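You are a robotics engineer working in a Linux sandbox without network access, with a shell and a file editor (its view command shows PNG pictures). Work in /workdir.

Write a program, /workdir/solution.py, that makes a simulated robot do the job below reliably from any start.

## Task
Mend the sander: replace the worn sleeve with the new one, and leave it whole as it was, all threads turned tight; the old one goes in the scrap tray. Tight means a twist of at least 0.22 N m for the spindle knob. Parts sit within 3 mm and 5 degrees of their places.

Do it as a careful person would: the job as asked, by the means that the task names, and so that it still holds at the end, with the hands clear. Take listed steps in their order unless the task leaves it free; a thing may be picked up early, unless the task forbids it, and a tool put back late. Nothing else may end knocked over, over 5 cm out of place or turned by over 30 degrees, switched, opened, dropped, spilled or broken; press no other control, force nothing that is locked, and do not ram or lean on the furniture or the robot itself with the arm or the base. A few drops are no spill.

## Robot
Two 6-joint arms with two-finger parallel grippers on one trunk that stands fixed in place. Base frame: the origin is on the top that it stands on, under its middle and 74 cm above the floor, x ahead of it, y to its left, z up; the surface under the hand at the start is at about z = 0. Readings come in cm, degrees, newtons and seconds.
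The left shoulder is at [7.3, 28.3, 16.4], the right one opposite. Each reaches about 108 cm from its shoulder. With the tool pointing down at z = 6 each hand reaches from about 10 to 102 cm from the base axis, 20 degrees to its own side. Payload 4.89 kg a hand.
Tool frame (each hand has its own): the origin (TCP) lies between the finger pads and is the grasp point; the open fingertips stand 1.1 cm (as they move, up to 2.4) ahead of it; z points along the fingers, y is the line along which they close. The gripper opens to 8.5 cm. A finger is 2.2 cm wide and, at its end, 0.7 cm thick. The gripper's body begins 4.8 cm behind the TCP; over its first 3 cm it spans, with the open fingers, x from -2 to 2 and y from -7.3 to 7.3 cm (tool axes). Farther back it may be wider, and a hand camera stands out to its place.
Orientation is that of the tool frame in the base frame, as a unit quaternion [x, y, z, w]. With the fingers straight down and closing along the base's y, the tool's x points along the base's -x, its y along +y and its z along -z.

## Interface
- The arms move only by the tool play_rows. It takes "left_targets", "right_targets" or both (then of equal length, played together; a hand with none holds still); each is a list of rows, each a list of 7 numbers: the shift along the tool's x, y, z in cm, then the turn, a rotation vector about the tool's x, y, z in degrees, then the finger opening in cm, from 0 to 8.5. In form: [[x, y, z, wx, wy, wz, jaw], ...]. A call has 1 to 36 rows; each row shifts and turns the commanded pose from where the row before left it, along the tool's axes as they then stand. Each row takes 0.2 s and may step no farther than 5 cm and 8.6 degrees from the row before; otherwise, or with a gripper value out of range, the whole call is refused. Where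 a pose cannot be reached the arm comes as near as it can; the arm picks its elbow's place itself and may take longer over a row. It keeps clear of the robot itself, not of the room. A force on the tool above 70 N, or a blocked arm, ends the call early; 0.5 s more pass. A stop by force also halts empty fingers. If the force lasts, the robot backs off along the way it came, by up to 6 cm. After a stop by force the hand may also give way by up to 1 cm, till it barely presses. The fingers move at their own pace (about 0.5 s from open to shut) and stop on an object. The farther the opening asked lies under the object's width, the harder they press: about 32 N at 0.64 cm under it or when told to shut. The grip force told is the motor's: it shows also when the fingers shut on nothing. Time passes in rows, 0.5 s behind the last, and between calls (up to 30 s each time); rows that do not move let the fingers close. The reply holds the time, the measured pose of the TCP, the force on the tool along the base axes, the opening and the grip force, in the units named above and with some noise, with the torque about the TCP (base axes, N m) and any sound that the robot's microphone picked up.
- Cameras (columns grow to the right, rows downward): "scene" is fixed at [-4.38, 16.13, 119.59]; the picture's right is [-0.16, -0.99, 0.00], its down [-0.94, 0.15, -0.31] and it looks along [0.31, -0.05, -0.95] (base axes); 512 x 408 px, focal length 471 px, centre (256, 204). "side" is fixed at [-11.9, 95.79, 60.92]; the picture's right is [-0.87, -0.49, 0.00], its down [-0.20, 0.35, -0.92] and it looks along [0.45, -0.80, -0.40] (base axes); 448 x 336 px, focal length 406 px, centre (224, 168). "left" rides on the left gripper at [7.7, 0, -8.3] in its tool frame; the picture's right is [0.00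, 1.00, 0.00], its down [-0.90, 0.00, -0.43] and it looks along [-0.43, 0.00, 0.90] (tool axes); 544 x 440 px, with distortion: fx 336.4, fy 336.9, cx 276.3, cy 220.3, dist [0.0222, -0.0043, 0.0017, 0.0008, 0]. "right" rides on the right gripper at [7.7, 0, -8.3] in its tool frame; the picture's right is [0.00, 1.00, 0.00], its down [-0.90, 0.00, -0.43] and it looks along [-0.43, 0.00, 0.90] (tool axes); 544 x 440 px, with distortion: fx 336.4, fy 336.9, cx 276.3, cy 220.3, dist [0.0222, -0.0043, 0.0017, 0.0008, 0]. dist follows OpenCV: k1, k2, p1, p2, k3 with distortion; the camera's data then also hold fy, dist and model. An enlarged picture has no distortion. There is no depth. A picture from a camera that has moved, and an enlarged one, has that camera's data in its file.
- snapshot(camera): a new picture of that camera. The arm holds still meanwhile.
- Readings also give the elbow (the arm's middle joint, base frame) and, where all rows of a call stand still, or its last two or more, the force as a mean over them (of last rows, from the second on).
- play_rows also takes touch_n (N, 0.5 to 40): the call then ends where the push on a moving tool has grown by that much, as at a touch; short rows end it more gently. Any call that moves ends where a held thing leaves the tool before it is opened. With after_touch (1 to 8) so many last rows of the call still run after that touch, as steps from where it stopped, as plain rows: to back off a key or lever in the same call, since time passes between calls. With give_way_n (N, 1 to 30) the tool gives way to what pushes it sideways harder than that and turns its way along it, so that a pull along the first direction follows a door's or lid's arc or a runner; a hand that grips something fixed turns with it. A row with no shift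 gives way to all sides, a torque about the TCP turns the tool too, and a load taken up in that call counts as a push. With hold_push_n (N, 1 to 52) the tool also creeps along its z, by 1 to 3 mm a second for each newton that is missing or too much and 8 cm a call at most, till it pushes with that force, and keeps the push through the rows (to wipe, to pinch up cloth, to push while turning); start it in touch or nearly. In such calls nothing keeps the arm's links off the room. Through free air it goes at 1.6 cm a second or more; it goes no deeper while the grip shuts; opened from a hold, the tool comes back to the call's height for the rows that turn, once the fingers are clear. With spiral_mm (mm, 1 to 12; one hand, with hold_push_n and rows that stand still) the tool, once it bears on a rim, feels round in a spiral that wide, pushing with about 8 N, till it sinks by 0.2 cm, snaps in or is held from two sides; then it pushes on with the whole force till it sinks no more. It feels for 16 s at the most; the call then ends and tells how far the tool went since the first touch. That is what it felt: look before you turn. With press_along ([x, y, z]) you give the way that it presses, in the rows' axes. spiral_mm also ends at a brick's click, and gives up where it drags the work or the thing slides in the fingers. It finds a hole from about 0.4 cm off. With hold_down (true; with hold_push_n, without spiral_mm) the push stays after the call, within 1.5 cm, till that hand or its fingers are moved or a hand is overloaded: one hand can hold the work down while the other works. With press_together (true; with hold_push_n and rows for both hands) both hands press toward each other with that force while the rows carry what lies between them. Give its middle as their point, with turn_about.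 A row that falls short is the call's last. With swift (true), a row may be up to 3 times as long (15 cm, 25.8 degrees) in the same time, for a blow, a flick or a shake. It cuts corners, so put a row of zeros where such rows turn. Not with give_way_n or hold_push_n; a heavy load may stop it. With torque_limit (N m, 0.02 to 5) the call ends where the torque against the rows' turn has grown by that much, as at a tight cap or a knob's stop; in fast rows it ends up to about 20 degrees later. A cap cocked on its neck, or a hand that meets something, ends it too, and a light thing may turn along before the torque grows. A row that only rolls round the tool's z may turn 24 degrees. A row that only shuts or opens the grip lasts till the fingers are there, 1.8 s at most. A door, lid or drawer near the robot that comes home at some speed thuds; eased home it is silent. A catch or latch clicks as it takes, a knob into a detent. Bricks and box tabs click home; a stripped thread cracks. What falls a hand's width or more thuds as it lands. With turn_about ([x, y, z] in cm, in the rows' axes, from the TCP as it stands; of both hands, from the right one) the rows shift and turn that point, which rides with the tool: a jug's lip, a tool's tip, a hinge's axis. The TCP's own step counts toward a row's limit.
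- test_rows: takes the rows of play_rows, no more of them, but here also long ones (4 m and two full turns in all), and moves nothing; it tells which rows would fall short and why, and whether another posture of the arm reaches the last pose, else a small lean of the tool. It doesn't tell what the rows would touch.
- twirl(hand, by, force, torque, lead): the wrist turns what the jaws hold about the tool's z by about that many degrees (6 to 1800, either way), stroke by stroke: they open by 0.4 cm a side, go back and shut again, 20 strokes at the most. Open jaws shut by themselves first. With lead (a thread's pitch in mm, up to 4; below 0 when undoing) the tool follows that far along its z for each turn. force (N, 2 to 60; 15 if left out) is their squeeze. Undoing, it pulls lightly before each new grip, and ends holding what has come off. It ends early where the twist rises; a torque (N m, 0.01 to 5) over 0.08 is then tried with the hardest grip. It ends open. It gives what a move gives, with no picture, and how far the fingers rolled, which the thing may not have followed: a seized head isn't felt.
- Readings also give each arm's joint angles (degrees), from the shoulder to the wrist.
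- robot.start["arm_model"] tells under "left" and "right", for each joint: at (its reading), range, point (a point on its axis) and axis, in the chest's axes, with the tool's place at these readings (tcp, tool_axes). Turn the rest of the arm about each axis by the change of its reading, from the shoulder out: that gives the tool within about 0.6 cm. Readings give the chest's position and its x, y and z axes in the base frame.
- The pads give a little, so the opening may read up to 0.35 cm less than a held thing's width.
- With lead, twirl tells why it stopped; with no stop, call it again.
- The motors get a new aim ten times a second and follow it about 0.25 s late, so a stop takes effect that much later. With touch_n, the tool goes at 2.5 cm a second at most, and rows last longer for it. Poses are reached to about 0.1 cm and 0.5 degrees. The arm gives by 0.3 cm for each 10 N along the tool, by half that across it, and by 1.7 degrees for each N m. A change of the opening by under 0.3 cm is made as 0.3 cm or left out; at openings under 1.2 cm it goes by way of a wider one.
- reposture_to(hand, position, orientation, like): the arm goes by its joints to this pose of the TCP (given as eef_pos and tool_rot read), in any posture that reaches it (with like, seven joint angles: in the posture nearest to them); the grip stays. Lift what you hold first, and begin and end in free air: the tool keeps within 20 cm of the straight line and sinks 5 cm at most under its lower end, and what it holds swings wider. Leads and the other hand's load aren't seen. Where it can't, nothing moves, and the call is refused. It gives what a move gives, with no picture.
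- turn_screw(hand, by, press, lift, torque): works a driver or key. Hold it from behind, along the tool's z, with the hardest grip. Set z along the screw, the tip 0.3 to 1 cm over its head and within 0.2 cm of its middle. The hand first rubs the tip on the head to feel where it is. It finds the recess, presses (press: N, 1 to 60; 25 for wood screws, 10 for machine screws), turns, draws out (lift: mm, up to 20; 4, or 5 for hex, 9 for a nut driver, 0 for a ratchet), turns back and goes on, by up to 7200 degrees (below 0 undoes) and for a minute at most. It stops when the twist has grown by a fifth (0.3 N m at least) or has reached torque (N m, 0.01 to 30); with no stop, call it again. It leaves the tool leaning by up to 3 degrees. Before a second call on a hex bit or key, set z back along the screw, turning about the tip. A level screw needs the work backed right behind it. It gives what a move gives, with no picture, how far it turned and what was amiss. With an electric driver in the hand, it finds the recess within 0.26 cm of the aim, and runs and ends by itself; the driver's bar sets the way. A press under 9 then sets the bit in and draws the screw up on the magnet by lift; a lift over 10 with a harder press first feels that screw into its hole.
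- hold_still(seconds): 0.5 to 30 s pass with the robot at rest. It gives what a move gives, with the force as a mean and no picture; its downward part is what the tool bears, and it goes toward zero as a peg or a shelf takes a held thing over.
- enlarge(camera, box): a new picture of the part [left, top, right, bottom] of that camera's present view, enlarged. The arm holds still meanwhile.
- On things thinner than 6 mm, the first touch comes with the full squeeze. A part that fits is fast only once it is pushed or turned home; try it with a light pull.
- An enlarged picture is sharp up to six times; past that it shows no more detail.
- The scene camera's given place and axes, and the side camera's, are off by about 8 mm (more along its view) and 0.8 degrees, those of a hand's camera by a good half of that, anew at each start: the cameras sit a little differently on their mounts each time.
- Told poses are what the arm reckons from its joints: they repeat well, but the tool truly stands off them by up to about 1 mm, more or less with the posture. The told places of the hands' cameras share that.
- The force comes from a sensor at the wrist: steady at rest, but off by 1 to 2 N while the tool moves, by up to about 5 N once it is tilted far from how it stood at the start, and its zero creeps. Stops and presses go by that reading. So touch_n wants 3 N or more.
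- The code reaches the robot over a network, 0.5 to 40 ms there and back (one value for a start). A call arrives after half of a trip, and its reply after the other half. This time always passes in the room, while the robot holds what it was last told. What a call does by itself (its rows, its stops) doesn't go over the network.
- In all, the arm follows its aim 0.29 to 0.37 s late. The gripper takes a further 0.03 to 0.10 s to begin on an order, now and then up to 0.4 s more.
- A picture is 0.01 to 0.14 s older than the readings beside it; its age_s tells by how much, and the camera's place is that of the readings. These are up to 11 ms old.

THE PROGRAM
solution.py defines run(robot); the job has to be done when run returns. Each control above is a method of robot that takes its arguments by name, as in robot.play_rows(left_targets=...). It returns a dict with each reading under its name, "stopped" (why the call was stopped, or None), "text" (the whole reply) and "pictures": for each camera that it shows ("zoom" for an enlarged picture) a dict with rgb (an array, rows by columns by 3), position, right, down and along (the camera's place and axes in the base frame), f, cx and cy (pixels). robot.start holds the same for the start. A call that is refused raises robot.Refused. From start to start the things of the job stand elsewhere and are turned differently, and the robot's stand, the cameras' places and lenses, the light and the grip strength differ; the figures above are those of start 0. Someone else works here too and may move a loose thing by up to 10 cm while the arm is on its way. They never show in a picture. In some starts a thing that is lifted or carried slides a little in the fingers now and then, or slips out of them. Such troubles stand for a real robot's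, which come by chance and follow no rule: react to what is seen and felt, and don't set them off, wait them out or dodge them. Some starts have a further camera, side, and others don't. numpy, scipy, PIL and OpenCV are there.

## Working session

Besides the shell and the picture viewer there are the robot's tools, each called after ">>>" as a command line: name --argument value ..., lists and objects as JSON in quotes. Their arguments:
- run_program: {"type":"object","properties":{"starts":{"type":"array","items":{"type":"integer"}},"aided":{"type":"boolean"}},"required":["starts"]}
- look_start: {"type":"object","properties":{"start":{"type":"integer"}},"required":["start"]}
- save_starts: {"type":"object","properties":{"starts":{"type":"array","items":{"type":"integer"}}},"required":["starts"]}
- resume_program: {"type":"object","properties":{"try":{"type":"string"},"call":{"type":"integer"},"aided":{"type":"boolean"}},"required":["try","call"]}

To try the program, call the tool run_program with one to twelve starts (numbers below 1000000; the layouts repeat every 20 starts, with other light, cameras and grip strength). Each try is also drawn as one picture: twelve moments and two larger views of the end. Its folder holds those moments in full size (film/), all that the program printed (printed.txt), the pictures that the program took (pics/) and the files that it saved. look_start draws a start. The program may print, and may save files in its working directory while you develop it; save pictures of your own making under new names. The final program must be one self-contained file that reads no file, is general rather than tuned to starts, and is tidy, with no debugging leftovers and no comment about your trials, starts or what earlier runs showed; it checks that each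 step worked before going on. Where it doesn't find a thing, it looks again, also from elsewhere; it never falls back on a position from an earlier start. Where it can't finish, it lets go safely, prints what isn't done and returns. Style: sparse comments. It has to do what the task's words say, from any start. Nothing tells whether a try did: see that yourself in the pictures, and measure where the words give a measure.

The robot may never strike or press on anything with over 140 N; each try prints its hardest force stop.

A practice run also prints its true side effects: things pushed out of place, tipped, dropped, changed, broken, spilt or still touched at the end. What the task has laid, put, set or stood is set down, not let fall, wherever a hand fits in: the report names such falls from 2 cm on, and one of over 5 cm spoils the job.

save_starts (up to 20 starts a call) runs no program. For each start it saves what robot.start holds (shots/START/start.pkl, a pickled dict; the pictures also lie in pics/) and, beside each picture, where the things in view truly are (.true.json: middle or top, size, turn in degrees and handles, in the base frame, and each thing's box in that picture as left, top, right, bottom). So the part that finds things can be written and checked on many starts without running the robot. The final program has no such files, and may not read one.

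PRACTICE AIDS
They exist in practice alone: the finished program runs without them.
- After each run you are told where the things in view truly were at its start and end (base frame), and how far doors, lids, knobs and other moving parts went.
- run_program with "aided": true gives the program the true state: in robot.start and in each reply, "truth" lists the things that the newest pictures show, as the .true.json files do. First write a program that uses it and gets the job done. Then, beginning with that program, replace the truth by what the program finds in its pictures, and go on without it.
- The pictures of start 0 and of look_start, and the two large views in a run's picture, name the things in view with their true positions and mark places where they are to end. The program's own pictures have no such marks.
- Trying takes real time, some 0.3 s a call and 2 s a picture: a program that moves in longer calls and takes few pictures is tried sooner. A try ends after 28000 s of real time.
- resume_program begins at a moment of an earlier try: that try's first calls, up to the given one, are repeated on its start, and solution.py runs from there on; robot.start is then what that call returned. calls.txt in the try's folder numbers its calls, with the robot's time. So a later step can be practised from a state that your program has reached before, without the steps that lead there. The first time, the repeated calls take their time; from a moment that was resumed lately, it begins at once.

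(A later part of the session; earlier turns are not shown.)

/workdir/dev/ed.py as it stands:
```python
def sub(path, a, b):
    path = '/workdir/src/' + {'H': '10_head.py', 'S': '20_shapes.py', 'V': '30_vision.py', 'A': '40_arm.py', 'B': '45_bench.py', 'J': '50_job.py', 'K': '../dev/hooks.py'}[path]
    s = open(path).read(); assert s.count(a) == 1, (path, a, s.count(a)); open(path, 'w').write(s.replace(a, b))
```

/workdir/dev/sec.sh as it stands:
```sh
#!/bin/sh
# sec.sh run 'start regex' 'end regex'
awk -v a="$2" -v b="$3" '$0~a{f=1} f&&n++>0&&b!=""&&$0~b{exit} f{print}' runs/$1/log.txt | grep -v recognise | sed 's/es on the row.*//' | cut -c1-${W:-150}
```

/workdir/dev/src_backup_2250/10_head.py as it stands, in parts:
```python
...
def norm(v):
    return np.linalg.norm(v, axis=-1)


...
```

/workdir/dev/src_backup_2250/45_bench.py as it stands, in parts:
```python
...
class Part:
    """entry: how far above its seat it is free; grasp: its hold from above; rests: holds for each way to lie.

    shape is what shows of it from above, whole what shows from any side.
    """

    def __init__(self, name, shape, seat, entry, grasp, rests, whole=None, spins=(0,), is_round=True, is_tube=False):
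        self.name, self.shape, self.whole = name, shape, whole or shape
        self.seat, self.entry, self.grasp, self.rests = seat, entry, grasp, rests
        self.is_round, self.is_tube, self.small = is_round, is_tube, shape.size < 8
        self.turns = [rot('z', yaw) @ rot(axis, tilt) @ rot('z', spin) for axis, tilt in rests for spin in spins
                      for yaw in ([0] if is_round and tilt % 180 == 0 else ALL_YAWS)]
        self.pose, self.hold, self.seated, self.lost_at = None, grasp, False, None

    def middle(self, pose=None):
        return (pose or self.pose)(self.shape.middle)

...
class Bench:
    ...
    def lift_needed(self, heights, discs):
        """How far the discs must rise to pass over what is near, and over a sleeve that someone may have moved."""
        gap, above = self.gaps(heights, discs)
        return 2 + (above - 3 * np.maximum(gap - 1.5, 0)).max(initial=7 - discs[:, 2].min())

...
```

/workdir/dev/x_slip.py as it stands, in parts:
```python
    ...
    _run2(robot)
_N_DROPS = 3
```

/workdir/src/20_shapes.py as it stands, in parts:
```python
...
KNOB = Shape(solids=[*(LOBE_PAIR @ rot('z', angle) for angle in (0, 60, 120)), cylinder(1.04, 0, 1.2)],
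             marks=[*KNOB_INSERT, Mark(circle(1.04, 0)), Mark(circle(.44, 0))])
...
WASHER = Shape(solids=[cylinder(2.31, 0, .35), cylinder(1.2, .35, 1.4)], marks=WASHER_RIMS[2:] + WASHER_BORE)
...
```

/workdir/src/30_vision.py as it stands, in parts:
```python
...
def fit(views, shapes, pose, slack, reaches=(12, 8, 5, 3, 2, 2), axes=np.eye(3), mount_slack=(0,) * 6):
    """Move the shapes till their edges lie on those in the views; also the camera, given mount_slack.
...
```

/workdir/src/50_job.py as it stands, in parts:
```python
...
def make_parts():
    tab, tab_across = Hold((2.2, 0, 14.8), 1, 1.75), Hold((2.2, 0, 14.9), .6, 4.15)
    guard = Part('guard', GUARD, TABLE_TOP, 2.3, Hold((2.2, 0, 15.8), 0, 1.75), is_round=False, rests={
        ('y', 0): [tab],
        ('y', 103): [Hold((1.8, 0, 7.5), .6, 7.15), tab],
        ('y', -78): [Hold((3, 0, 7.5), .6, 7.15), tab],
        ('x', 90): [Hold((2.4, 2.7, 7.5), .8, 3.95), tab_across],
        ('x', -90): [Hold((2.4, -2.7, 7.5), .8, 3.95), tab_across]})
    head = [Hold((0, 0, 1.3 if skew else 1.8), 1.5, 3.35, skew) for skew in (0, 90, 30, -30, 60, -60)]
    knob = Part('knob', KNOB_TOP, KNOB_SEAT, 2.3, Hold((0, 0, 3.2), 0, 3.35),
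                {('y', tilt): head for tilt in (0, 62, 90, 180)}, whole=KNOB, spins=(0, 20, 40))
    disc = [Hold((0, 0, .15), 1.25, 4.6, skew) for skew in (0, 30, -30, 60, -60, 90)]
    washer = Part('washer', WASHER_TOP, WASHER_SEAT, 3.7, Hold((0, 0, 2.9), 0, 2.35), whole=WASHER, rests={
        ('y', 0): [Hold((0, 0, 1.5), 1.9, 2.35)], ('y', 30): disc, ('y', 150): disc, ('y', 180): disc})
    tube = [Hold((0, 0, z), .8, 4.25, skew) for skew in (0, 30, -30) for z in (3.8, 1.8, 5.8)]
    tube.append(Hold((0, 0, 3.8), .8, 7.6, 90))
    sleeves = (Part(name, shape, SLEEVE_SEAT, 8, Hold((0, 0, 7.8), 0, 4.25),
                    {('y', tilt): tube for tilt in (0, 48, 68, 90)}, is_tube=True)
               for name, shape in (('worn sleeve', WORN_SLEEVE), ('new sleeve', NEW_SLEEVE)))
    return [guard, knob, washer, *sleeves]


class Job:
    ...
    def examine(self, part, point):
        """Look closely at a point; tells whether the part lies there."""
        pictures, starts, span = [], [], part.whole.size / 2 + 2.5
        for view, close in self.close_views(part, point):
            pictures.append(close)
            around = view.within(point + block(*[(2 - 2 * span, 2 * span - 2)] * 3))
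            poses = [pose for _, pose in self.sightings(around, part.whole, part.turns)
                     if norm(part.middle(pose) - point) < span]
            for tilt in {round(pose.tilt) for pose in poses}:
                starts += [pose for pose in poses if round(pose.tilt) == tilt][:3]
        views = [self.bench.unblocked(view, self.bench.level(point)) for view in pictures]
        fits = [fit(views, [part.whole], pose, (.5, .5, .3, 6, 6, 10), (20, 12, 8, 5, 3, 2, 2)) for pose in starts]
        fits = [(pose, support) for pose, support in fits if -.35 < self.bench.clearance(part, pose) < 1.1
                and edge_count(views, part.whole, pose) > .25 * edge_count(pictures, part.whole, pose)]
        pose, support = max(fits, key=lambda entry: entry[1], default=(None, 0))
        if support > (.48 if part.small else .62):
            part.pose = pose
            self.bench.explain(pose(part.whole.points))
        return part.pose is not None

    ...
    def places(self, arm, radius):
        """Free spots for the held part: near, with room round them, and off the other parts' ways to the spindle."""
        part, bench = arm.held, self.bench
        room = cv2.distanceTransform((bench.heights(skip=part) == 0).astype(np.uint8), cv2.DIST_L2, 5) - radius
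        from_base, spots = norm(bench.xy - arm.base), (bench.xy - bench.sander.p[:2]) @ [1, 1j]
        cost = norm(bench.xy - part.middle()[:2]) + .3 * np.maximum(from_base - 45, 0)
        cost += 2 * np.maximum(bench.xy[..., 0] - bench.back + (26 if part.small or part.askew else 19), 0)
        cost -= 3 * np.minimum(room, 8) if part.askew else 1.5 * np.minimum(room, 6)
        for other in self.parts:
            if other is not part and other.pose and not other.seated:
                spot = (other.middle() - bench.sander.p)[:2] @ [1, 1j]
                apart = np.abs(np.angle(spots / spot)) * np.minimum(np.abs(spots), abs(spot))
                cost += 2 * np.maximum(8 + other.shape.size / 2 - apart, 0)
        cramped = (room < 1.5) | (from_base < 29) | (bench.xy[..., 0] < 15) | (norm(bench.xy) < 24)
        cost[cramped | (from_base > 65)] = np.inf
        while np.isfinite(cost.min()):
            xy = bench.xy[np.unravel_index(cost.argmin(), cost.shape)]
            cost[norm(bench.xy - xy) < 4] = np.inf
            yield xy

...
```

```bash
cd /workdir && PYTHONPATH=dev python3 - <<'E'
from ed import sub
sub('B','''    shape is what shows of it from above, whole what shows from any side.
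    """

    def __init__(self, name, shape, seat, entry, grasp, rests, whole=None, spins=(0,), is_round=True, is_tube=False):
        self.name, self.shape, self.whole = name, shape, whole or shape
''','''    shape is what shows of it from above, whole what shows from any side, likeness the share of edges that proves it.
    """

    def __init__(self, name, shape, seat, entry, grasp, rests, whole=None, likeness=.62, spins=(0,),
                 is_round=True, is_tube=False):
        self.name, self.shape, self.whole, self.likeness = name, shape, whole or shape, likeness
''')
sub('J',"whole=KNOB, spins=(0, 20, 40))","whole=KNOB, likeness=.52, spins=(0, 20, 40))")
sub('J',"whole=WASHER, rests={","whole=WASHER, likeness=.42, rests={")
sub('J',"if support > (.48 if part.small else .62):","if support > part.likeness:")
sub('B',"(above - 3 * np.maximum(gap - 1.5, 0))","(above - 4 * np.maximum(gap - 1.5, 0) ** 2)")
sub('J','''        cost -= 3 * np.minimum(room, 8)''','''        cost += 3 * np.maximum(-spots.imag * np.sign(arm.base[1]), 0)
        cost -= 3 * np.minimum(room, 8)''')
sub('J','''(bench.xy[..., 0] < 15) | (norm(bench.xy) < 24)
        cost[cramped | (from_base > 65)] = np.inf''','''(bench.xy[..., 0] < 17) | (norm(bench.xy) < 24)
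        cost[cramped | (from_base > 72)] = np.inf''')
E
sed -i 's/_N_DROPS = 3/_N_DROPS = 2/' dev/x_slip.py; ./build.sh dev/hooks.py dev/x_slip.py; sed -n '/def confirm/,/return there/p' src/50_job.py
```

```text
1593 solution.py
    def confirm(self, arm, part, close=False):
        """Measure the part again where it should be; tells whether it is there."""
        view = arm.look(part.middle() if close and part.small else None)
        fits = [fit([view], [shape], part.pose, (.5, .5, .1, 1, 1, 4)) for shape in (part.seen, part.whole)]
        there = max(support for _, support in fits) > (.35 if part.askew else .45)
        pose = fits[fits[1][1] > fits[0][1] + .1][0]
        if there:
            part.pose = pose
        return there
```

>>> run_program --starts '[60,61,62,63,64,65,68,71,73,77,78,79]' --aided true

```text
start 60: the program ran to its end; ended at 85 s after 74 calls; force stops 0; side effects: none; picture: runs/024_start60/film.png
truly, at the start (base frame, cm): new sleeve middle [27.1, -17.8, 3.8], turned -77.0 degrees; collar washer middle [23.2, 6.0, 19.7], turned -90.0 degrees; spindle guard middle [25.9, 6.0, 19.0], turned -90.0 degrees; spindle knob middle [23.2, 6.0, 21.6], turned -90.0 degrees; worn sleeve middle [23.2, 6.0, 15.2], turned -90.0 degrees; scrap top [25.2, 31.0, 0.4], turned -87.0 degrees; leaflet middle [55.3, 41.1, 13.3], turned -85.0 degrees
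truly, at the end (base frame, cm): new sleeve middle [27.1, -17.8, 3.8], turned -77.0 degrees; collar washer middle [23.2, 6.0, 19.7], turned -90.0 degrees; spindle guard middle [42.5, 7.4, 7.8], turned 11.0 degrees; spindle knob middle [23.2, 6.0, 21.6], turned -90.0 degrees; worn sleeve middle [23.2, 6.0, 15.2], turned -90.0 degrees; scrap top [25.2, 31.0, 0.4], turned -87.0 degrees; scrap tray middle [25.2, 31.0, 1.5], turned -87.0 degrees; leaflet middle [55.3, 41.1, 13.3], turned -85.0 degrees
64s guard: injected drop at [42.  5.  9.]; trying again
ution.py", line 1466, in run
    step()
    ~~~~^^
  File "solution.py", line 1450, in <lambda>
    yield 'take the guard off', lambda: self.handle(self.guard, self.lay_aside, arms)
                                        ~~~~~~~~~~~^^^^^^^^^^^^^^^^^^^^^^^^^^^^^^^^^^
  File "solution.py", line 1420, in handle
    arm = self.pick(part, arms)
  File "solution.py", line 1558, in _pick2
    arm = _pick(job, part, arms)
  File "solution.py", line 1204, in pick
    self.take(arm, part, tool)
    ~~~~~~~~~^^^^^^^^^^^^^^^^^
  File "solution.py", line 1524, in g
    o = f(s, *a, **k)
  File "solution.py", line 1181, in take
    if not self.confirm(arm, part):
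           ~~~~~~~~~~~~^^^^^^^^^^^
  File "solution.py", line 1136, in confirm
    pose = fits[fits[1][1] > fits[0][1] + .1][0]
           ~~~~^^^^^^^^^^^^^^^^^^^^^^^^^^^^^^
TypeError: list indices must be integers or slices, not numpy.bool

start 61: the program ran to its end; ended at 81 s after 74 calls; force stops 0; side effects: none; picture: runs/024_start61/film.png
truly, at the start (base frame, cm): new sleeve middle [38.7, -21.4, 3.8], turned -102.0 degrees; collar washer middle [28.2, -4.0, 19.7], turned -90.0 degrees; spindle guard middle [30.9, -4.0, 19.0], turned -90.0 degrees; worn sleeve middle [28.2, -4.0, 15.2], turned -90.0 degrees; scrap top [30.2, 21.0, 0.4], turned -87.0 degrees; wood stain tin middle [63.7, -53.0, 5.9], turned -54.0 degrees
truly, at the end (base frame, cm): new sleeve middle [38.7, -21.4, 3.8], turned -102.0 degrees; collar washer middle [28.2, -4.0, 19.7], turned -90.0 degrees; spindle guard middle [50.9, -6.0, 7.8], turned -105.0 degrees; spindle knob middle [28.2, -4.0, 21.6], turned -90.0 degrees; worn sleeve middle [28.2, -4.0, 15.2], turned -90.0 degrees; scrap top [30.2, 21.0, 0.4], turned -87.0 degrees; scrap tray middle [30.2, 21.0, 1.5], turned -87.0 degrees; leaflet middle [52.5, 33.8, 13.3], turned -97.0 degrees
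^^^^^^^
  File "solution.py", line 1466, in run
    step()
    ~~~~^^
  File "solution.py", line 1450, in <lambda>
    yield 'take the guard off', lambda: self.handle(self.guard, self.lay_aside, arms)
                                        ~~~~~~~~~~~^^^^^^^^^^^^^^^^^^^^^^^^^^^^^^^^^^
  File "solution.py", line 1422, in handle
    return deliver(arm)
  File "solution.py", line 1289, in lay_aside
    self.set_down(arm, self.free_place(arm))
    ~~~~~~~~~~~~~^^^^^^^^^^^^^^^^^^^^^^^^^^^
  File "solution.py", line 1524, in g
    o = f(s, *a, **k)
  File "solution.py", line 1281, in set_down
    if part.askew or not self.confirm(arm, part):
                         ~~~~~~~~~~~~^^^^^^^^^^^
  File "solution.py", line 1136, in confirm
    pose = fits[fits[1][1] > fits[0][1] + .1][0]
           ~~~~^^^^^^^^^^^^^^^^^^^^^^^^^^^^^^
TypeError: list indices must be integers or slices, not numpy.bool

start 62: the program ran to its end; ended at 73 s after 68 calls; force stops 0; side effects: none; picture: runs/024_start62/film.png
truly, at the start (base frame, cm): new sleeve middle [19.3, -21.0, 3.8], turned 95.0 degrees; collar washer middle [23.2, 6.0, 19.7], turned -90.0 degrees; spindle guard middle [25.9, 6.0, 19.0], turned -90.0 degrees; spindle knob middle [23.2, 6.0, 21.6], turned -90.0 degrees; worn sleeve middle [23.2, 6.0, 15.2], turned -90.0 degrees; scrap top [25.2, 31.0, 0.4], turned -87.0 degrees
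truly, at the end (base frame, cm): new sleeve middle [19.3, -21.0, 3.8], turned 95.0 degrees; collar washer middle [23.2, 6.0, 19.7], turned -90.0 degrees; spindle guard middle [46.1, 4.0, 7.8], turned -106.0 degrees; spindle knob middle [23.2, 6.0, 21.6], turned -90.0 degrees; worn sleeve middle [23.2, 6.0, 15.2], turned -90.0 degrees; scrap top [25.2, 31.0, 0.4], turned -87.0 degrees; scrap tray middle [25.2, 31.0, 1.5], turned -87.0 degrees; leaflet middle [53.8, 46.0, 13.3], turned -88.0 degrees
^^^^^^^
  File "solution.py", line 1466, in run
    step()
    ~~~~^^
  File "solution.py", line 1450, in <lambda>
    yield 'take the guard off', lambda: self.handle(self.guard, self.lay_aside, arms)
                                        ~~~~~~~~~~~^^^^^^^^^^^^^^^^^^^^^^^^^^^^^^^^^^
  File "solution.py", line 1422, in handle
    return deliver(arm)
  File "solution.py", line 1289, in lay_aside
    self.set_down(arm, self.free_place(arm))
    ~~~~~~~~~~~~~^^^^^^^^^^^^^^^^^^^^^^^^^^^
  File "solution.py", line 1524, in g
    o = f(s, *a, **k)
  File "solution.py", line 1281, in set_down
    if part.askew or not self.confirm(arm, part):
                         ~~~~~~~~~~~~^^^^^^^^^^^
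  File "solution.py", line 1136, in confirm
    pose = fits[fits[1][1] > fits[0][1] + .1][0]
           ~~~~^^^^^^^^^^^^^^^^^^^^^^^^^^^^^^
TypeError: list indices must be integers or slices, not numpy.bool

start 63: the program ran to its end; ended at 229 s after 188 calls; force stops 0; side effects: none; picture: runs/024_start63/film.png
truly, at the start (base frame, cm): new sleeve middle [40.6, -38.6, 3.8], turned -49.0 degrees; collar washer middle [33.2, -4.0, 19.7], turned -90.0 degrees; spindle guard middle [35.9, -4.0, 19.0], turned -90.0 degrees; spindle knob middle [33.2, -4.0, 21.6], turned -90.0 degrees; worn sleeve middle [33.2, -4.0, 15.2], turned -90.0 degrees; scrap top [35.2, 21.0, 0.4], turned -87.0 degrees
truly, at the end (base frame, cm): new sleeve middle [40.6, -38.6, 3.8], turned -49.0 degrees; collar washer middle [33.2, -4.0, 19.7], turned -90.0 degrees; spindle guard middle [62.1, 9.5, 3.4], turned 80.0 degrees; spindle knob middle [33.2, -4.0, 21.6], turned -90.0 degrees; worn sleeve middle [33.2, -4.0, 15.2], turned -90.0 degrees; scrap top [35.2, 21.0, 0.4], turned -87.0 degrees
69s guard: injected drop at [53. -5.  9.]; trying again
    guard true ([62.1, 9.5, 3.4], 103) found (array([62.2,  9.5,  3.4]), 103) 
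115s guard: the hands find no way to it; trying again
    guard true ([62.1, 9.5, 3.4], 103) found (array([62.2,  9.5,  3.3]), 104) 
130s guard: the hands find no way to it; trying again
    guard true ([62.1, 9.5, 3.4], 103) found (array([62.2,  9.4,  3.4]), 103) 
144s guard: the hands find no way to it; trying again
    guard true ([62.1, 9.5, 3.4], 103) found (array([62.2,  9.4,  3.4]), 104) 
158s guard: the hands find no way to it; trying again
    guard true ([62.1, 9.5, 3.4], 103) found (array([62.2,  9.4,  3.5]), 103) 
173s guard: the hands find no way to it; trying again
    guard true ([62.1, 9.5, 3.4], 103) found (array([62.2,  9.4,  3.4]), 103) 
188s guard: the hands find no way to it; trying again
    guard true ([62.1, 9.5, 3.4], 103) found (array([62.2,  9.4,  3.4]), 103) 
201s guard: the hands find no way to it; trying again
    guard true ([62.1, 9.5, 3.4], 103) found (array([62.2,  9.4,  3.4]), 103) 
215s guard: the hands find no way to it; trying again
    guard true ([62.1, 9.5, 3.4], 103) found (array([62.2,  9.4,  3.4]), 103) 
229s guard: the hands find no way to it; trying again
229s Not done: take the guard off and what follows (the guard could not be handled).

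start 64: the program ran to its end; ended at 75 s after 73 calls; force stops 0; side effects: none; picture: runs/024_start64/film.png
truly, at the start (base frame, cm): new sleeve middle [42.9, -13.6, 3.8], turned 4.0 degrees; collar washer middle [33.2, 11.0, 19.7], turned -90.0 degrees; spindle guard middle [35.9, 11.0, 19.0], turned -90.0 degrees; spindle knob middle [33.2, 11.0, 21.6], turned -90.0 degrees; worn sleeve middle [33.2, 11.0, 15.2], turned -90.0 degrees; scrap top [35.2, 36.0, 0.4], turned -87.0 degrees; leaflet middle [64.4, 37.4, 13.3], turned -95.0 degrees
truly, at the end (base frame, cm): new sleeve middle [42.9, -13.6, 3.8], turned 4.0 degrees; collar washer middle [33.2, 11.0, 19.7], turned -90.0 degrees; spindle guard middle [55.1, 8.9, 7.8], turned -165.0 degrees; spindle knob middle [33.2, 11.0, 21.6], turned -90.0 degrees; worn sleeve middle [33.2, 11.0, 15.2], turned -90.0 degrees; scrap top [35.2, 36.0, 0.4], turned -87.0 degrees; leaflet middle [64.4, 37.4, 13.3], turned -95.0 degrees; scrap tray middle [35.2, 36.0, 1.5], turned -87.0 degrees
^^^^^^^
  File "solution.py", line 1466, in run
    step()
    ~~~~^^
  File "solution.py", line 1450, in <lambda>
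    yield 'take the guard off', lambda: self.handle(self.guard, self.lay_aside, arms)
                                        ~~~~~~~~~~~^^^^^^^^^^^^^^^^^^^^^^^^^^^^^^^^^^
  File "solution.py", line 1422, in handle
    return deliver(arm)
  File "solution.py", line 1289, in lay_aside
    self.set_down(arm, self.free_place(arm))
    ~~~~~~~~~~~~~^^^^^^^^^^^^^^^^^^^^^^^^^^^
  File "solution.py", line 1524, in g
    o = f(s, *a, **k)
  File "solution.py", line 1281, in set_down
    if part.askew or not self.confirm(arm, part):
                         ~~~~~~~~~~~~^^^^^^^^^^^
  File "solution.py", line 1136, in confirm
    pose = fits[fits[1][1] > fits[0][1] + .1][0]
           ~~~~^^^^^^^^^^^^^^^^^^^^^^^^^^^^^^
TypeError: list indices must be integers or slices, not numpy.bool

start 65: the program ran to its end; ended at 86 s after 75 calls; force stops 0; side effects: none; picture: runs/024_start65/film.png
truly, at the start (base frame, cm): new sleeve middle [38.8, -45.2, 3.8], turned -10.0 degrees; collar washer middle [28.2, -9.0, 19.7], turned -90.0 degrees; spindle guard middle [30.9, -9.0, 19.0], turned -90.0 degrees; spindle knob middle [28.2, -9.0, 21.6], turned -90.0 degrees; worn sleeve middle [28.2, -9.0, 15.2], turned -90.0 degrees; scrap top [30.2, 16.0, 0.4], turned -87.0 degrees; wood stain tin middle [63.7, -58.0, 5.9], turned -54.0 degrees
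truly, at the end (base frame, cm): new sleeve middle [38.8, -45.2, 3.8], turned -10.0 degrees; collar washer middle [28.2, -9.0, 19.7], turned -90.0 degrees; spindle guard middle [46.7, -10.3, 7.8], turned -128.0 degrees; spindle knob middle [28.2, -9.0, 21.6], turned -90.0 degrees; worn sleeve middle [28.2, -9.0, 15.2], turned -90.0 degrees; scrap top [30.2, 16.0, 0.4], turned -87.0 degrees; scrap tray middle [30.2, 16.0, 1.5], turned -87.0 degrees; leaflet middle [58.9, 30.7, 13.3], turned -98.0 degrees
70s guard: injected drop at [ 47. -10.   9.]; trying again
ution.py", line 1466, in run
    step()
    ~~~~^^
  File "solution.py", line 1450, in <lambda>
    yield 'take the guard off', lambda: self.handle(self.guard, self.lay_aside, arms)
                                        ~~~~~~~~~~~^^^^^^^^^^^^^^^^^^^^^^^^^^^^^^^^^^
  File "solution.py", line 1420, in handle
    arm = self.pick(part, arms)
  File "solution.py", line 1558, in _pick2
    arm = _pick(job, part, arms)
  File "solution.py", line 1204, in pick
    self.take(arm, part, tool)
    ~~~~~~~~~^^^^^^^^^^^^^^^^^
  File "solution.py", line 1524, in g
    o = f(s, *a, **k)
  File "solution.py", line 1181, in take
    if not self.confirm(arm, part):
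           ~~~~~~~~~~~~^^^^^^^^^^^
  File "solution.py", line 1136, in confirm
    pose = fits[fits[1][1] > fits[0][1] + .1][0]
           ~~~~^^^^^^^^^^^^^^^^^^^^^^^^^^^^^^
TypeError: list indices must be integers or slices, not numpy.bool

start 68: the program ran to its end; ended at 72 s after 69 calls; force stops 0; side effects: none; picture: runs/024_start68/film.png
truly, at the start (base frame, cm): new sleeve middle [29.9, -18.4, 3.8], turned -45.0 degrees; collar washer middle [23.2, 1.0, 19.7], turned -90.0 degrees; spindle guard middle [25.9, 1.0, 19.0], turned -90.0 degrees; spindle knob middle [23.2, 1.0, 21.6], turned -90.0 degrees; worn sleeve middle [23.2, 1.0, 15.2], turned -90.0 degrees; scrap top [25.2, 26.0, 0.4], turned -87.0 degrees; leaflet middle [51.3, 30.4, 13.3], turned -80.0 degrees
truly, at the end (base frame, cm): new sleeve middle [29.9, -18.4, 3.8], turned -45.0 degrees; collar washer middle [23.2, 1.0, 19.7], turned -90.0 degrees; spindle guard middle [43.9, 0.0, 7.8], turned -150.0 degrees; spindle knob middle [23.2, 1.0, 21.6], turned -90.0 degrees; worn sleeve middle [23.2, 1.0, 15.2], turned -90.0 degrees; scrap top [25.2, 26.0, 0.4], turned -87.0 degrees; leaflet middle [51.3, 30.4, 13.3], turned -80.0 degrees; scrap tray middle [25.2, 26.0, 1.5], turned -87.0 degrees
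^^^^^^^
  File "solution.py", line 1466, in run
    step()
    ~~~~^^
  File "solution.py", line 1450, in <lambda>
    yield 'take the guard off', lambda: self.handle(self.guard, self.lay_aside, arms)
                                        ~~~~~~~~~~~^^^^^^^^^^^^^^^^^^^^^^^^^^^^^^^^^^
  File "solution.py", line 1422, in handle
    return deliver(arm)
  File "solution.py", line 1289, in lay_aside
    self.set_down(arm, self.free_place(arm))
    ~~~~~~~~~~~~~^^^^^^^^^^^^^^^^^^^^^^^^^^^
  File "solution.py", line 1524, in g
    o = f(s, *a, **k)
  File "solution.py", line 1281, in set_down
    if part.askew or not self.confirm(arm, part):
                         ~~~~~~~~~~~~^^^^^^^^^^^
  File "solution.py", line 1136, in confirm
    pose = fits[fits[1][1] > fits[0][1] + .1][0]
           ~~~~^^^^^^^^^^^^^^^^^^^^^^^^^^^^^^
TypeError: list indices must be integers or slices, not numpy.bool

start 71: the program ran to its end; ended at 72 s after 71 calls; force stops 0; side effects: none; picture: runs/024_start71/film.png
truly, at the start (base frame, cm): new sleeve middle [30.1, -21.1, 3.8], turned -37.0 degrees; collar washer middle [23.2, -4.0, 19.7], turned -90.0 degrees; spindle guard middle [25.9, -4.0, 19.0], turned -90.0 degrees; spindle knob middle [23.2, -4.0, 21.6], turned -90.0 degrees; worn sleeve middle [23.2, -4.0, 15.2], turned -90.0 degrees; scrap top [25.2, 21.0, 0.4], turned -87.0 degrees; wood stain tin middle [58.7, -53.0, 5.9], turned -54.0 degrees
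truly, at the end (base frame, cm): new sleeve middle [30.1, -21.1, 3.8], turned -37.0 degrees; collar washer middle [23.2, -4.0, 19.7], turned -90.0 degrees; spindle guard middle [46.0, -5.0, 7.8], turned -105.0 degrees; spindle knob middle [23.2, -4.0, 21.6], turned -90.0 degrees; worn sleeve middle [23.2, -4.0, 15.2], turned -90.0 degrees; scrap top [25.2, 21.0, 0.4], turned -87.0 degrees; leaflet middle [45.9, 28.2, 13.3], turned -92.0 degrees; scrap tray middle [25.2, 21.0, 1.5], turned -87.0 degrees
^^^^^^^
  File "solution.py", line 1466, in run
    step()
    ~~~~^^
  File "solution.py", line 1450, in <lambda>
    yield 'take the guard off', lambda: self.handle(self.guard, self.lay_aside, arms)
                                        ~~~~~~~~~~~^^^^^^^^^^^^^^^^^^^^^^^^^^^^^^^^^^
  File "solution.py", line 1422, in handle
    return deliver(arm)
  File "solution.py", line 1289, in lay_aside
    self.set_down(arm, self.free_place(arm))
    ~~~~~~~~~~~~~^^^^^^^^^^^^^^^^^^^^^^^^^^^
  File "solution.py", line 1524, in g
    o = f(s, *a, **k)
  File "solution.py", line 1281, in set_down
    if part.askew or not self.confirm(arm, part):
                         ~~~~~~~~~~~~^^^^^^^^^^^
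  File "solution.py", line 1136, in confirm
    pose = fits[fits[1][1] > fits[0][1] + .1][0]
           ~~~~^^^^^^^^^^^^^^^^^^^^^^^^^^^^^^
TypeError: list indices must be integers or slices, not numpy.bool

start 73: the program ran to its end; ended at 72 s after 67 calls; force stops 0; side effects: none; picture: runs/024_start73/film.png
truly, at the start (base frame, cm): new sleeve middle [19.8, -20.7, 3.8], turned -130.0 degrees; collar washer middle [28.2, 6.0, 19.7], turned -90.0 degrees; spindle guard middle [30.9, 6.0, 19.0], turned -90.0 degrees; spindle knob middle [28.2, 6.0, 21.6], turned -90.0 degrees; worn sleeve middle [28.2, 6.0, 15.2], turned -90.0 degrees; scrap top [30.2, 31.0, 0.4], turned -87.0 degrees; leaflet middle [54.7, 45.0, 13.3], turned -86.0 degrees
truly, at the end (base frame, cm): new sleeve middle [19.8, -20.7, 3.8], turned -130.0 degrees; collar washer middle [28.2, 6.0, 19.7], turned -90.0 degrees; spindle guard middle [53.6, 6.1, 3.4], turned -85.0 degrees; spindle knob middle [28.2, 6.0, 21.6], turned -90.0 degrees; worn sleeve middle [28.2, 6.0, 15.2], turned -90.0 degrees; scrap top [30.2, 31.0, 0.4], turned -87.0 degrees; leaflet middle [54.7, 45.0, 13.3], turned -86.0 degrees
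61s Not done: take the guard off and what follows (there is no room on the bench for the guard).

start 77: the program ran to its end; ended at 70 s after 69 calls; force stops 0; side effects: none; picture: runs/024_start77/film.png
truly, at the start (base frame, cm): new sleeve middle [29.3, -18.2, 3.8], turned 18.0 degrees; collar washer middle [28.2, 11.0, 19.7], turned -90.0 degrees; spindle guard middle [30.9, 11.0, 19.0], turned -90.0 degrees; spindle knob middle [28.2, 11.0, 21.6], turned -90.0 degrees; worn sleeve middle [28.2, 11.0, 15.2], turned -90.0 degrees; scrap top [30.2, 36.0, 0.4], turned -87.0 degrees; leaflet middle [55.3, 45.3, 13.3], turned -106.0 degrees
truly, at the end (base frame, cm): new sleeve middle [29.3, -18.2, 3.8], turned 18.0 degrees; collar washer middle [28.2, 11.0, 19.7], turned -90.0 degrees; spindle guard middle [51.1, 10.1, 7.8], turned -105.0 degrees; spindle knob middle [28.2, 11.0, 21.6], turned -90.0 degrees; worn sleeve middle [28.2, 11.0, 15.2], turned -90.0 degrees; scrap top [30.2, 36.0, 0.4], turned -87.0 degrees; leaflet middle [55.3, 45.3, 13.3], turned -106.0 degrees; scrap tray middle [30.2, 36.0, 1.5], turned -87.0 degrees
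^^^^^^^
  File "solution.py", line 1466, in run
    step()
    ~~~~^^
  File "solution.py", line 1450, in <lambda>
    yield 'take the guard off', lambda: self.handle(self.guard, self.lay_aside, arms)
                                        ~~~~~~~~~~~^^^^^^^^^^^^^^^^^^^^^^^^^^^^^^^^^^
  File "solution.py", line 1422, in handle
    return deliver(arm)
  File "solution.py", line 1289, in lay_aside
    self.set_down(arm, self.free_place(arm))
    ~~~~~~~~~~~~~^^^^^^^^^^^^^^^^^^^^^^^^^^^
  File "solution.py", line 1524, in g
    o = f(s, *a, **k)
  File "solution.py", line 1281, in set_down
    if part.askew or not self.confirm(arm, part):
                         ~~~~~~~~~~~~^^^^^^^^^^^
  File "solution.py", line 1136, in confirm
    pose = fits[fits[1][1] > fits[0][1] + .1][0]
           ~~~~^^^^^^^^^^^^^^^^^^^^^^^^^^^^^^
TypeError: list indices must be integers or slices, not numpy.bool

start 78: the program ran to its end; ended at 79 s after 74 calls; force stops 0; side effects: none; picture: runs/024_start78/film.png
truly, at the start (base frame, cm): new sleeve middle [28.6, -13.4, 3.8], turned 141.0 degrees; collar washer middle [33.2, 11.0, 19.7], turned -90.0 degrees; spindle guard middle [35.9, 11.0, 19.0], turned -90.0 degrees; spindle knob middle [33.2, 11.0, 21.6], turned -90.0 degrees; worn sleeve middle [33.2, 11.0, 15.2], turned -90.0 degrees; scrap top [35.2, 36.0, 0.4], turned -87.0 degrees; leaflet middle [63.9, 39.9, 13.3], turned -85.0 degrees; scrap tray middle [35.2, 36.0, 1.5], turned -87.0 degrees
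truly, at the end (base frame, cm): new sleeve middle [28.6, -13.4, 3.8], turned 141.0 degrees; collar washer middle [33.2, 11.0, 19.7], turned -90.0 degrees; spindle guard middle [50.7, 13.0, 7.8], turned -127.0 degrees; spindle knob middle [33.2, 11.0, 21.6], turned -90.0 degrees; worn sleeve middle [33.2, 11.0, 15.2], turned -90.0 degrees; scrap top [35.2, 36.0, 0.4], turned -87.0 degrees; leaflet middle [63.9, 39.9, 13.3], turned -85.0 degrees; scrap tray middle [35.2, 36.0, 1.5], turned -87.0 degrees
64s guard: injected drop at [54.  9.  9.]; trying again
ution.py", line 1466, in run
    step()
    ~~~~^^
  File "solution.py", line 1450, in <lambda>
    yield 'take the guard off', lambda: self.handle(self.guard, self.lay_aside, arms)
                                        ~~~~~~~~~~~^^^^^^^^^^^^^^^^^^^^^^^^^^^^^^^^^^
  File "solution.py", line 1420, in handle
    arm = self.pick(part, arms)
  File "solution.py", line 1558, in _pick2
    arm = _pick(job, part, arms)
  File "solution.py", line 1204, in pick
    self.take(arm, part, tool)
    ~~~~~~~~~^^^^^^^^^^^^^^^^^
  File "solution.py", line 1524, in g
    o = f(s, *a, **k)
  File "solution.py", line 1181, in take
    if not self.confirm(arm, part):
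           ~~~~~~~~~~~~^^^^^^^^^^^
  File "solution.py", line 1136, in confirm
    pose = fits[fits[1][1] > fits[0][1] + .1][0]
           ~~~~^^^^^^^^^^^^^^^^^^^^^^^^^^^^^^
TypeError: list indices must be integers or slices, not numpy.bool

start 79: the program ran to its end; ended at 72 s after 72 calls; force stops 0; side effects: none; picture: runs/024_start79/film.png
truly, at the start (base frame, cm): new sleeve middle [34.7, -13.7, 3.8], turned -101.0 degrees; collar washer middle [28.2, 6.0, 19.7], turned -90.0 degrees; spindle guard middle [30.9, 6.0, 19.0], turned -90.0 degrees; spindle knob middle [28.2, 6.0, 21.6], turned -90.0 degrees; worn sleeve middle [28.2, 6.0, 15.2], turned -90.0 degrees; scrap top [30.2, 31.0, 0.4], turned -87.0 degrees
truly, at the end (base frame, cm): new sleeve middle [34.7, -13.7, 3.8], turned -101.0 degrees; collar washer middle [28.2, 6.0, 19.7], turned -90.0 degrees; spindle guard middle [51.0, 3.9, 7.8], turned -106.0 degrees; spindle knob middle [28.2, 6.0, 21.6], turned -90.0 degrees; worn sleeve middle [28.2, 6.0, 15.2], turned -90.0 degrees; scrap top [30.2, 31.0, 0.4], turned -87.0 degrees; leaflet middle [55.5, 40.3, 13.3], turned -81.0 degrees; scrap tray middle [30.2, 31.0, 1.5], turned -87.0 degrees
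^^^^^^^
  File "solution.py", line 1466, in run
    step()
    ~~~~^^
  File "solution.py", line 1450, in <lambda>
    yield 'take the guard off', lambda: self.handle(self.guard, self.lay_aside, arms)
                                        ~~~~~~~~~~~^^^^^^^^^^^^^^^^^^^^^^^^^^^^^^^^^^
  File "solution.py", line 1422, in handle
    return deliver(arm)
  File "solution.py", line 1289, in lay_aside
    self.set_down(arm, self.free_place(arm))
    ~~~~~~~~~~~~~^^^^^^^^^^^^^^^^^^^^^^^^^^^
  File "solution.py", line 1524, in g
    o = f(s, *a, **k)
  File "solution.py", line 1281, in set_down
    if part.askew or not self.confirm(arm, part):
                         ~~~~~~~~~~~~^^^^^^^^^^^
  File "solution.py", line 1136, in confirm
    pose = fits[fits[1][1] > fits[0][1] + .1][0]
           ~~~~^^^^^^^^^^^^^^^^^^^^^^^^^^^^^^
TypeError: list indices must be integers or slices, not numpy.bool
```

```bash
cd /workdir && PYTHONPATH=dev python3 - <<'E'
from ed import sub
sub('J','''        fits = [fit([view], [shape], part.pose, (.5, .5, .1, 1, 1, 4)) for shape in (part.seen, part.whole)]
        there = max(support for _, support in fits) > (.35 if part.askew else .45)
        pose = fits[fits[1][1] > fits[0][1] + .1][0]
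        if there:
            part.pose = pose
        return there
''','''        for shape in (part.seen, part.whole):
            pose, support = fit([view], [shape], part.pose, (.5, .5, .1, 1, 1, 4))
            if support > (.35 if part.askew else .47):
                part.pose = pose
                return True
        return False
''')
E
W=190 dev/sec.sh 024_start73 '> draw_off' '' | cut -c1-190 | head -30; echo; W=170 dev/sec.sh 024_start63 'DROP' '' | grep -v "fit examine" | head -50; cat dev/maps.py
```

```text
  57.3 > draw_off right
  59.0    #56 r n5 {'touch_n': 12} p[30.39, 6.0, 29.53] F[0.1, 0.1, -1.8] M0.000 op1.8 g29.0  
  59.0   fit inspect spindle guard v57 sup 0.96 [28.17  6.04 13.81] y-0.4 t0.1 d [-0.   -0.01  0.03] ERR [-0.01  0.03  0.1 ] tilt 0
  59.8    #58 r n1  p[30.4, 6.01, 30.26] F[-0.4, -0.1, -1.6] M-0.010 op1.8 g28.5  
  61.2    #59 r n4  p[40.44, 6.02, 30.22] F[-0.2, -0.1, -1.9] M0.010 op1.8 g28.6  
  61.2   fit inspect spindle guard v60 sup 0.80 [38.06  6.02 13.88] y-0.6 t0.8 d [-0.16 -0.04 -0.62] ERR [-0.02  0.01  0.13] tilt 1
  61.2 > free_place right
  61.2 PRINT Not done: take the guard off and what follows (there is no room on the bench for the guard).
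  61.2 > put_back right
  61.2 > free_place right
  63.7    #61 r n36 {'touch_n': 4.5} p[40.45, 6.03, 27.68] F[-0.6, -0.2, 0.8] M0.010 op1.8 g28.7 
  64.7    #62 r n36 {'touch_n': 4.5} p[40.45, 6.01, 27.68] F[-0.3, 0.0, 1.0] M0.000 op1.8 g29.3 
  65.7    #63 r n1  p[40.45, 6.01, 27.68] F[-0.3, 0.1, 0.3] M0.010 op3.84 g0.0  
  67.1    #64 r n4  p[40.34, 6.04, 32.69] F[-0.2, 0.0, -0.5] M0.000 op3.84 g0.1  
  68.7    #66 r n4  p[40.34, 6.01, 48.0] F[-0.2, 0.2, -0.4] M0.000 op3.84 g0.0  
  72.3    #67 r n15  p[38.06, -44.12, 47.95] F[-0.4, 0.3, -0.4] M0.010 op3.84 g0.1  

  69.0 DROP guard at [55.58 -5.89 24.79]
  69.0 PRINT guard: injected drop at [53. -5.  9.]; trying again
  70.2    #65 r n1  p[55.58, -5.89, 24.79] F[-0.1, 0.4, 0.0] M0.010 op3.88 g0.0  
  71.7    #66 r n4  p[55.54, -5.98, 29.75] F[-0.1, 0.7, 0.1] M-0.020 op3.88 g0.1  
  71.7 > search guard [56.06 -6.01 16.81] 
  71.7 > examine guard [56.06 -6.01  7.79]
  73.0    #68 r n3  p[55.67, -5.97, 38.74] F[-0.8, 0.2, 0.2] M-0.010 op3.88 g0.2  
  75.7    #69 r n10  p[56.22, -10.1, 38.71] F[0.0, 0.4, 0.4] M0.000 op3.88 g0.0  
  79.3    #72 r n12  p[60.09, -5.8, 38.68] F[-0.3, -0.1, -0.3] M0.010 op3.88 g0.2  
  79.3 < examine False
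  82.9    #75 r n12  p[56.38, -10.92, 38.72] F[-0.3, 0.5, 0.1] M0.010 op3.88 g0.0  
  83.8    #76 r n1  p[56.33, -11.0, 38.01] F[-0.5, 0.2, 0.5] M0.010 op3.88 g0.0  
  83.8 > examine guard [62.39  9.14  3.39]
  86.9    #79 r n5  p[62.78, 5.08, 38.05] F[-0.3, 0.0, -0.2] M0.000 op3.88 g0.1  
  88.6    #80 r n1  p[62.69, 5.21, 34.28] F[-0.1, 0.0, 0.0] M0.020 op3.88 g0.1  
  92.2    #83 r n12  p[62.75, 10.03, 34.28] F[0.0, 0.1, 0.5] M0.010 op3.88 g0.1  
  92.2 < examine True
  92.2   roomiest right guard 28 map 2 None
  92.2   roomiest right guard 9 map 3 None
  92.2    #85 cannot right hand would fall short: row 1, 2 (row 1: joint 3 at its end (1 is at the shoulder); short by 7.0 cm and 0.0 degrees; another posture of the arm 
  97.5    #87 r n17  p[37.92, -44.02, 48.04] F[0.1, 0.4, 0.1] M0.000 op3.88 g0.1  
  97.5 > study_sander left
 100.9    #89 l n13  p[33.34, -4.03, 48.19] F[-0.1, 0.0, -0.3] M0.000 op8.5 g0.0  
 102.5    #90 l n5  p[33.25, -3.92, 29.04] F[0.0, -0.2, 0.2] M0.000 op8.5 g0.0  
 103.5    #94 l n1  p[33.21, -3.88, 32.98] F[0.3, 0.4, -0.3] M-0.010 op8.5 g0.1  
 106.7    #95 l n13  p[33.33, -3.95, 32.95] F[0.3, -0.1, -0.1] M-0.010 op8.5 g0.1  
 110.1    #99 l n13  p[33.23, -4.04, 32.92] F[0.5, 0.0, 0.0] M0.000 op8.5 g0.1  
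 110.9    #100 l n1  p[33.26, -3.97, 29.04] F[-0.1, 0.3, 0.2] M0.010 op8.5 g0.1  
 111.8    #104 l n1  p[33.17, -3.98, 33.07] F[0.1, -0.1, 0.0] M-0.020 op8.5 g0.1  
 115.1    #105 l n13  p[33.3, -4.01, 32.87] F[0.5, 0.1, 0.0] M0.010 op8.5 g0.1  
 115.1   fit study_sander sander v91 sup 0.97 [33.27 -3.99  0.  ] y-0.1 t0.0 d [ 0.02 -0.    0.  ] mount [ 0.21 -0.16  0.37] [0.35 0.33 0.12]
 115.1   fit study_sander sander v91 sup 0.92 [33.27 -3.99  0.  ] y-0.0 t0.0 d [ 0. -0.  0.] mount [ 0.21 -0.17  0.4 ] [0.35 0.33 0.06]
 115.1   roomiest left guard 28 map 4 None
 115.1   roomiest left guard 9 map 5 None
 115.1 PRINT guard: the hands find no way to it; trying again
 116.9    #108 l n1  p[33.3, -4.01, 32.87] F[0.1, 0.1, 0.1] M0.000 op3.85 g0.0  
 116.9 > search guard [62.2   9.46  3.4 ] 
 116.9 > examine guard [62.2   9.46  7.79]
 118.0    #110 l n2  p[33.33, -3.98, 38.75] F[-0.1, -0.3, -0.3] M-0.010 op3.85 g0.1  
 121.5    #111 l n14  p[62.1, 13.39, 38.69] F[0.0, -0.1, -0.3] M0.000 op3.85 g0.1  
 125.2    #114 l n12  p[58.05, 9.35, 38.68] F[0.3, -0.1, -0.2] M0.000 op3.85 g0.1  
 125.2 < examine True
 127.5    #117 l n3  p[58.09, 9.38, 48.02] F[0.2, 0.0, -0.7] M-0.010 op3.85 g0.0  
 130.3    #118 l n11  p[38.11, 44.18, 47.98] F[0.7, -0.3, -0.4] M0.000 op3.85 g0.1  
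 130.3   roomiest right guard 26 map 6 None
 130.3   roomiest right guard 9 map 7 None
 130.3   roomiest left guard 26 map 8 None
 130.3   roomiest left guard 9 map 9 None
 130.3 PRINT guard: the hands find no way to it; trying again
 130.3 > search guard [62.21  9.51  3.34] 
exec(open('/workdir/dev/dbg.py').read())
ims=[];L=[]
for a in sys.argv[1:]:
    run,_,k=a.partition(':'); d=pickle.load(open(f'/workdir/runs/{run}/views.pkl','rb')); h=d['maps'][int(k or -1)]
    im=np.dstack([np.clip(h*9,0,255)]*3).astype(np.uint8); im[h==0]=(60,120,60); im[h==1.5]=(90,90,140)
    im[10::10,::2]=0; im[::2,::10]=0
    s=[f for r in d['views'] for f in r['fits'] if f[0]=='sander'][-1][3][0]
    im[int(s[0]+52),::3]=(255,0,0)
    ims.append(cv2.resize(im[::-1,::-1],None,fx=2.6,fy=2.6,interpolation=cv2.INTER_NEAREST)); L.append(a)
sheet(ims,3,labels=L)
```

```bash
cd /workdir && python3 dev/maps.py 024_start73 024_start63:2 024_start79:0; W=170 dev/sec.sh 024_start73 'study_sander' '> draw_off' | grep -v "fit examine" | head -50
```

```text
   4.6 > study_sander right
   8.2    #9 r n13  p[30.13, 5.38, 47.95] F[0.0, -0.1, 0.3] M0.030 op8.52 g0.1  
   9.4    #10 r n3  p[30.14, 5.42, 36.03] F[0.3, 0.1, 0.0] M0.030 op8.52 g0.1  
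  10.3    #13 r n1  p[30.14, 5.43, 40.01] F[-0.1, 0.2, 0.2] M0.010 op8.52 g0.1  
  13.6    #14 r n13  p[30.18, 5.43, 39.97] F[0.1, 0.0, -0.3] M0.020 op8.52 g0.1  
  16.9    #17 r n13  p[30.17, 5.44, 39.94] F[0.0, -0.1, -0.2] M0.010 op8.52 g0.0  
  17.8    #18 r n1  p[30.25, 5.36, 36.11] F[0.1, 0.2, 0.0] M0.030 op8.52 g0.0  
  18.8    #21 r n1  p[30.22, 5.37, 39.98] F[0.1, 0.1, -0.4] M0.010 op8.52 g0.1  
  22.0    #22 r n13  p[30.24, 5.41, 39.93] F[0.0, 0.2, 0.1] M0.020 op8.52 g0.1  
  22.0   fit study_sander sander v11 sup 0.94 [28.19  6.02  0.  ] y-0.4 t0.0 d [-0.01  0.63  0.  ] mount [ 0.12  0.1  -1.54] [-0.43  0.42  0.07]
  22.0   fit study_sander sander v11 sup 0.95 [28.19  6.02  0.  ] y-0.4 t0.0 d [ 0. -0.  0.] mount [ 0.11  0.09 -1.55] [-0.44  0.44  0.03]
  23.8    #25 r n3  p[30.22, 5.4, 48.05] F[-0.2, 0.2, -0.2] M0.010 op8.52 g0.0  
  29.4    #26 r n25  p[30.01, -2.0, 48.06] F[-0.1, 0.3, 0.1] M0.020 op8.52 g0.1  
  31.6    #29 r n7  p[34.04, -27.93, 48.07] F[0.0, 0.2, -0.4] M-0.010 op8.52 g0.0  
  36.0    #32 r n18  p[34.02, -26.0, 48.01] F[-0.4, 0.1, -0.4] M0.000 op8.52 g0.1  
  36.0 > search new sleeve  
  36.0 > examine new sleeve [ 19.59 -20.58   3.8 ]
  38.2    #35 r n6  p[19.62, -21.59, 48.03] F[0.0, -0.4, -0.2] M0.020 op8.52 g0.0  
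  39.9    #36 r n5  p[19.71, -21.61, 31.21] F[0.2, 0.1, 0.3] M0.020 op8.52 g0.0  
  43.2    #39 r n12  p[20.6, -20.42, 31.22] F[-0.3, -0.2, -0.4] M0.010 op8.52 g0.1  
  43.2 < examine True
  43.2 > find_tray 
  43.2   fit find_tray scrap v7 sup 0.65 [30.29 30.88  0.02] y2.5 t0.2 d [-0.04  0.54  0.02] 
  43.2   roomiest right guard 1 map 0 yaw 180 pitch 0 twist 131 crowd 0.0
  43.2 > take right guard [30.39  6.01 27.  ] y179.6 t180.0 pitch 0
  44.9    #42 r n1  p[20.64, -20.42, 31.21] F[0.0, -0.1, -0.2] M0.010 op3.84 g0.0  
  45.8    #44 r n1  p[20.63, -20.41, 32.04] F[-0.2, -0.2, -0.4] M0.010 op3.84 g0.1  
  48.2    #45 r n8  p[30.4, 6.01, 31.97] F[0.1, -0.4, -0.4] M0.020 op3.84 g0.1  
  49.0    #46 r n1  p[30.42, 6.05, 31.51] F[-0.3, -0.2, 0.0] M0.010 op3.84 g0.0  
  49.8    #47 r n1  p[30.35, 5.95, 31.51] F[-0.3, -0.1, -0.2] M0.020 op3.84 g0.1  
  50.6    #48 r n1  p[30.42, 6.03, 31.5] F[0.0, -0.4, -0.2] M0.020 op3.84 g0.1  
  53.0    #49 r n9 {'touch_n': 6} p[30.41, 6.0, 27.05] F[0.0, -0.2, -0.2] M0.010 op3.84 g0.0  
  53.8    #50 r n1  p[30.41, 6.0, 27.06] F[-0.1, -0.2, -0.1] M0.010 op3.84 g0.1  
  54.6    #51 r n1  p[30.43, 6.03, 26.96] F[-0.1, -0.1, -0.1] M-0.010 op3.84 g0.0  
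  55.4    #52 r n1  p[30.33, 5.94, 26.95] F[-0.1, 0.2, -0.3] M0.020 op3.84 g0.1  
  56.2    #53 r n1  p[30.41, 6.01, 27.06] F[-0.1, -0.3, -0.3] M0.010 op3.84 g0.1  
  57.3    #54 r n1  p[30.41, 6.02, 27.06] F[-0.2, 0.0, -0.7] M0.010 op1.8 g28.6  
  57.3   fit inspect spindle guard v55 sup 0.96 [28.23  6.04 11.31] y-0.5 t0.2 d [0.04 0.02 0.11] ERR [0.01 0.03 0.11] tilt 0
```

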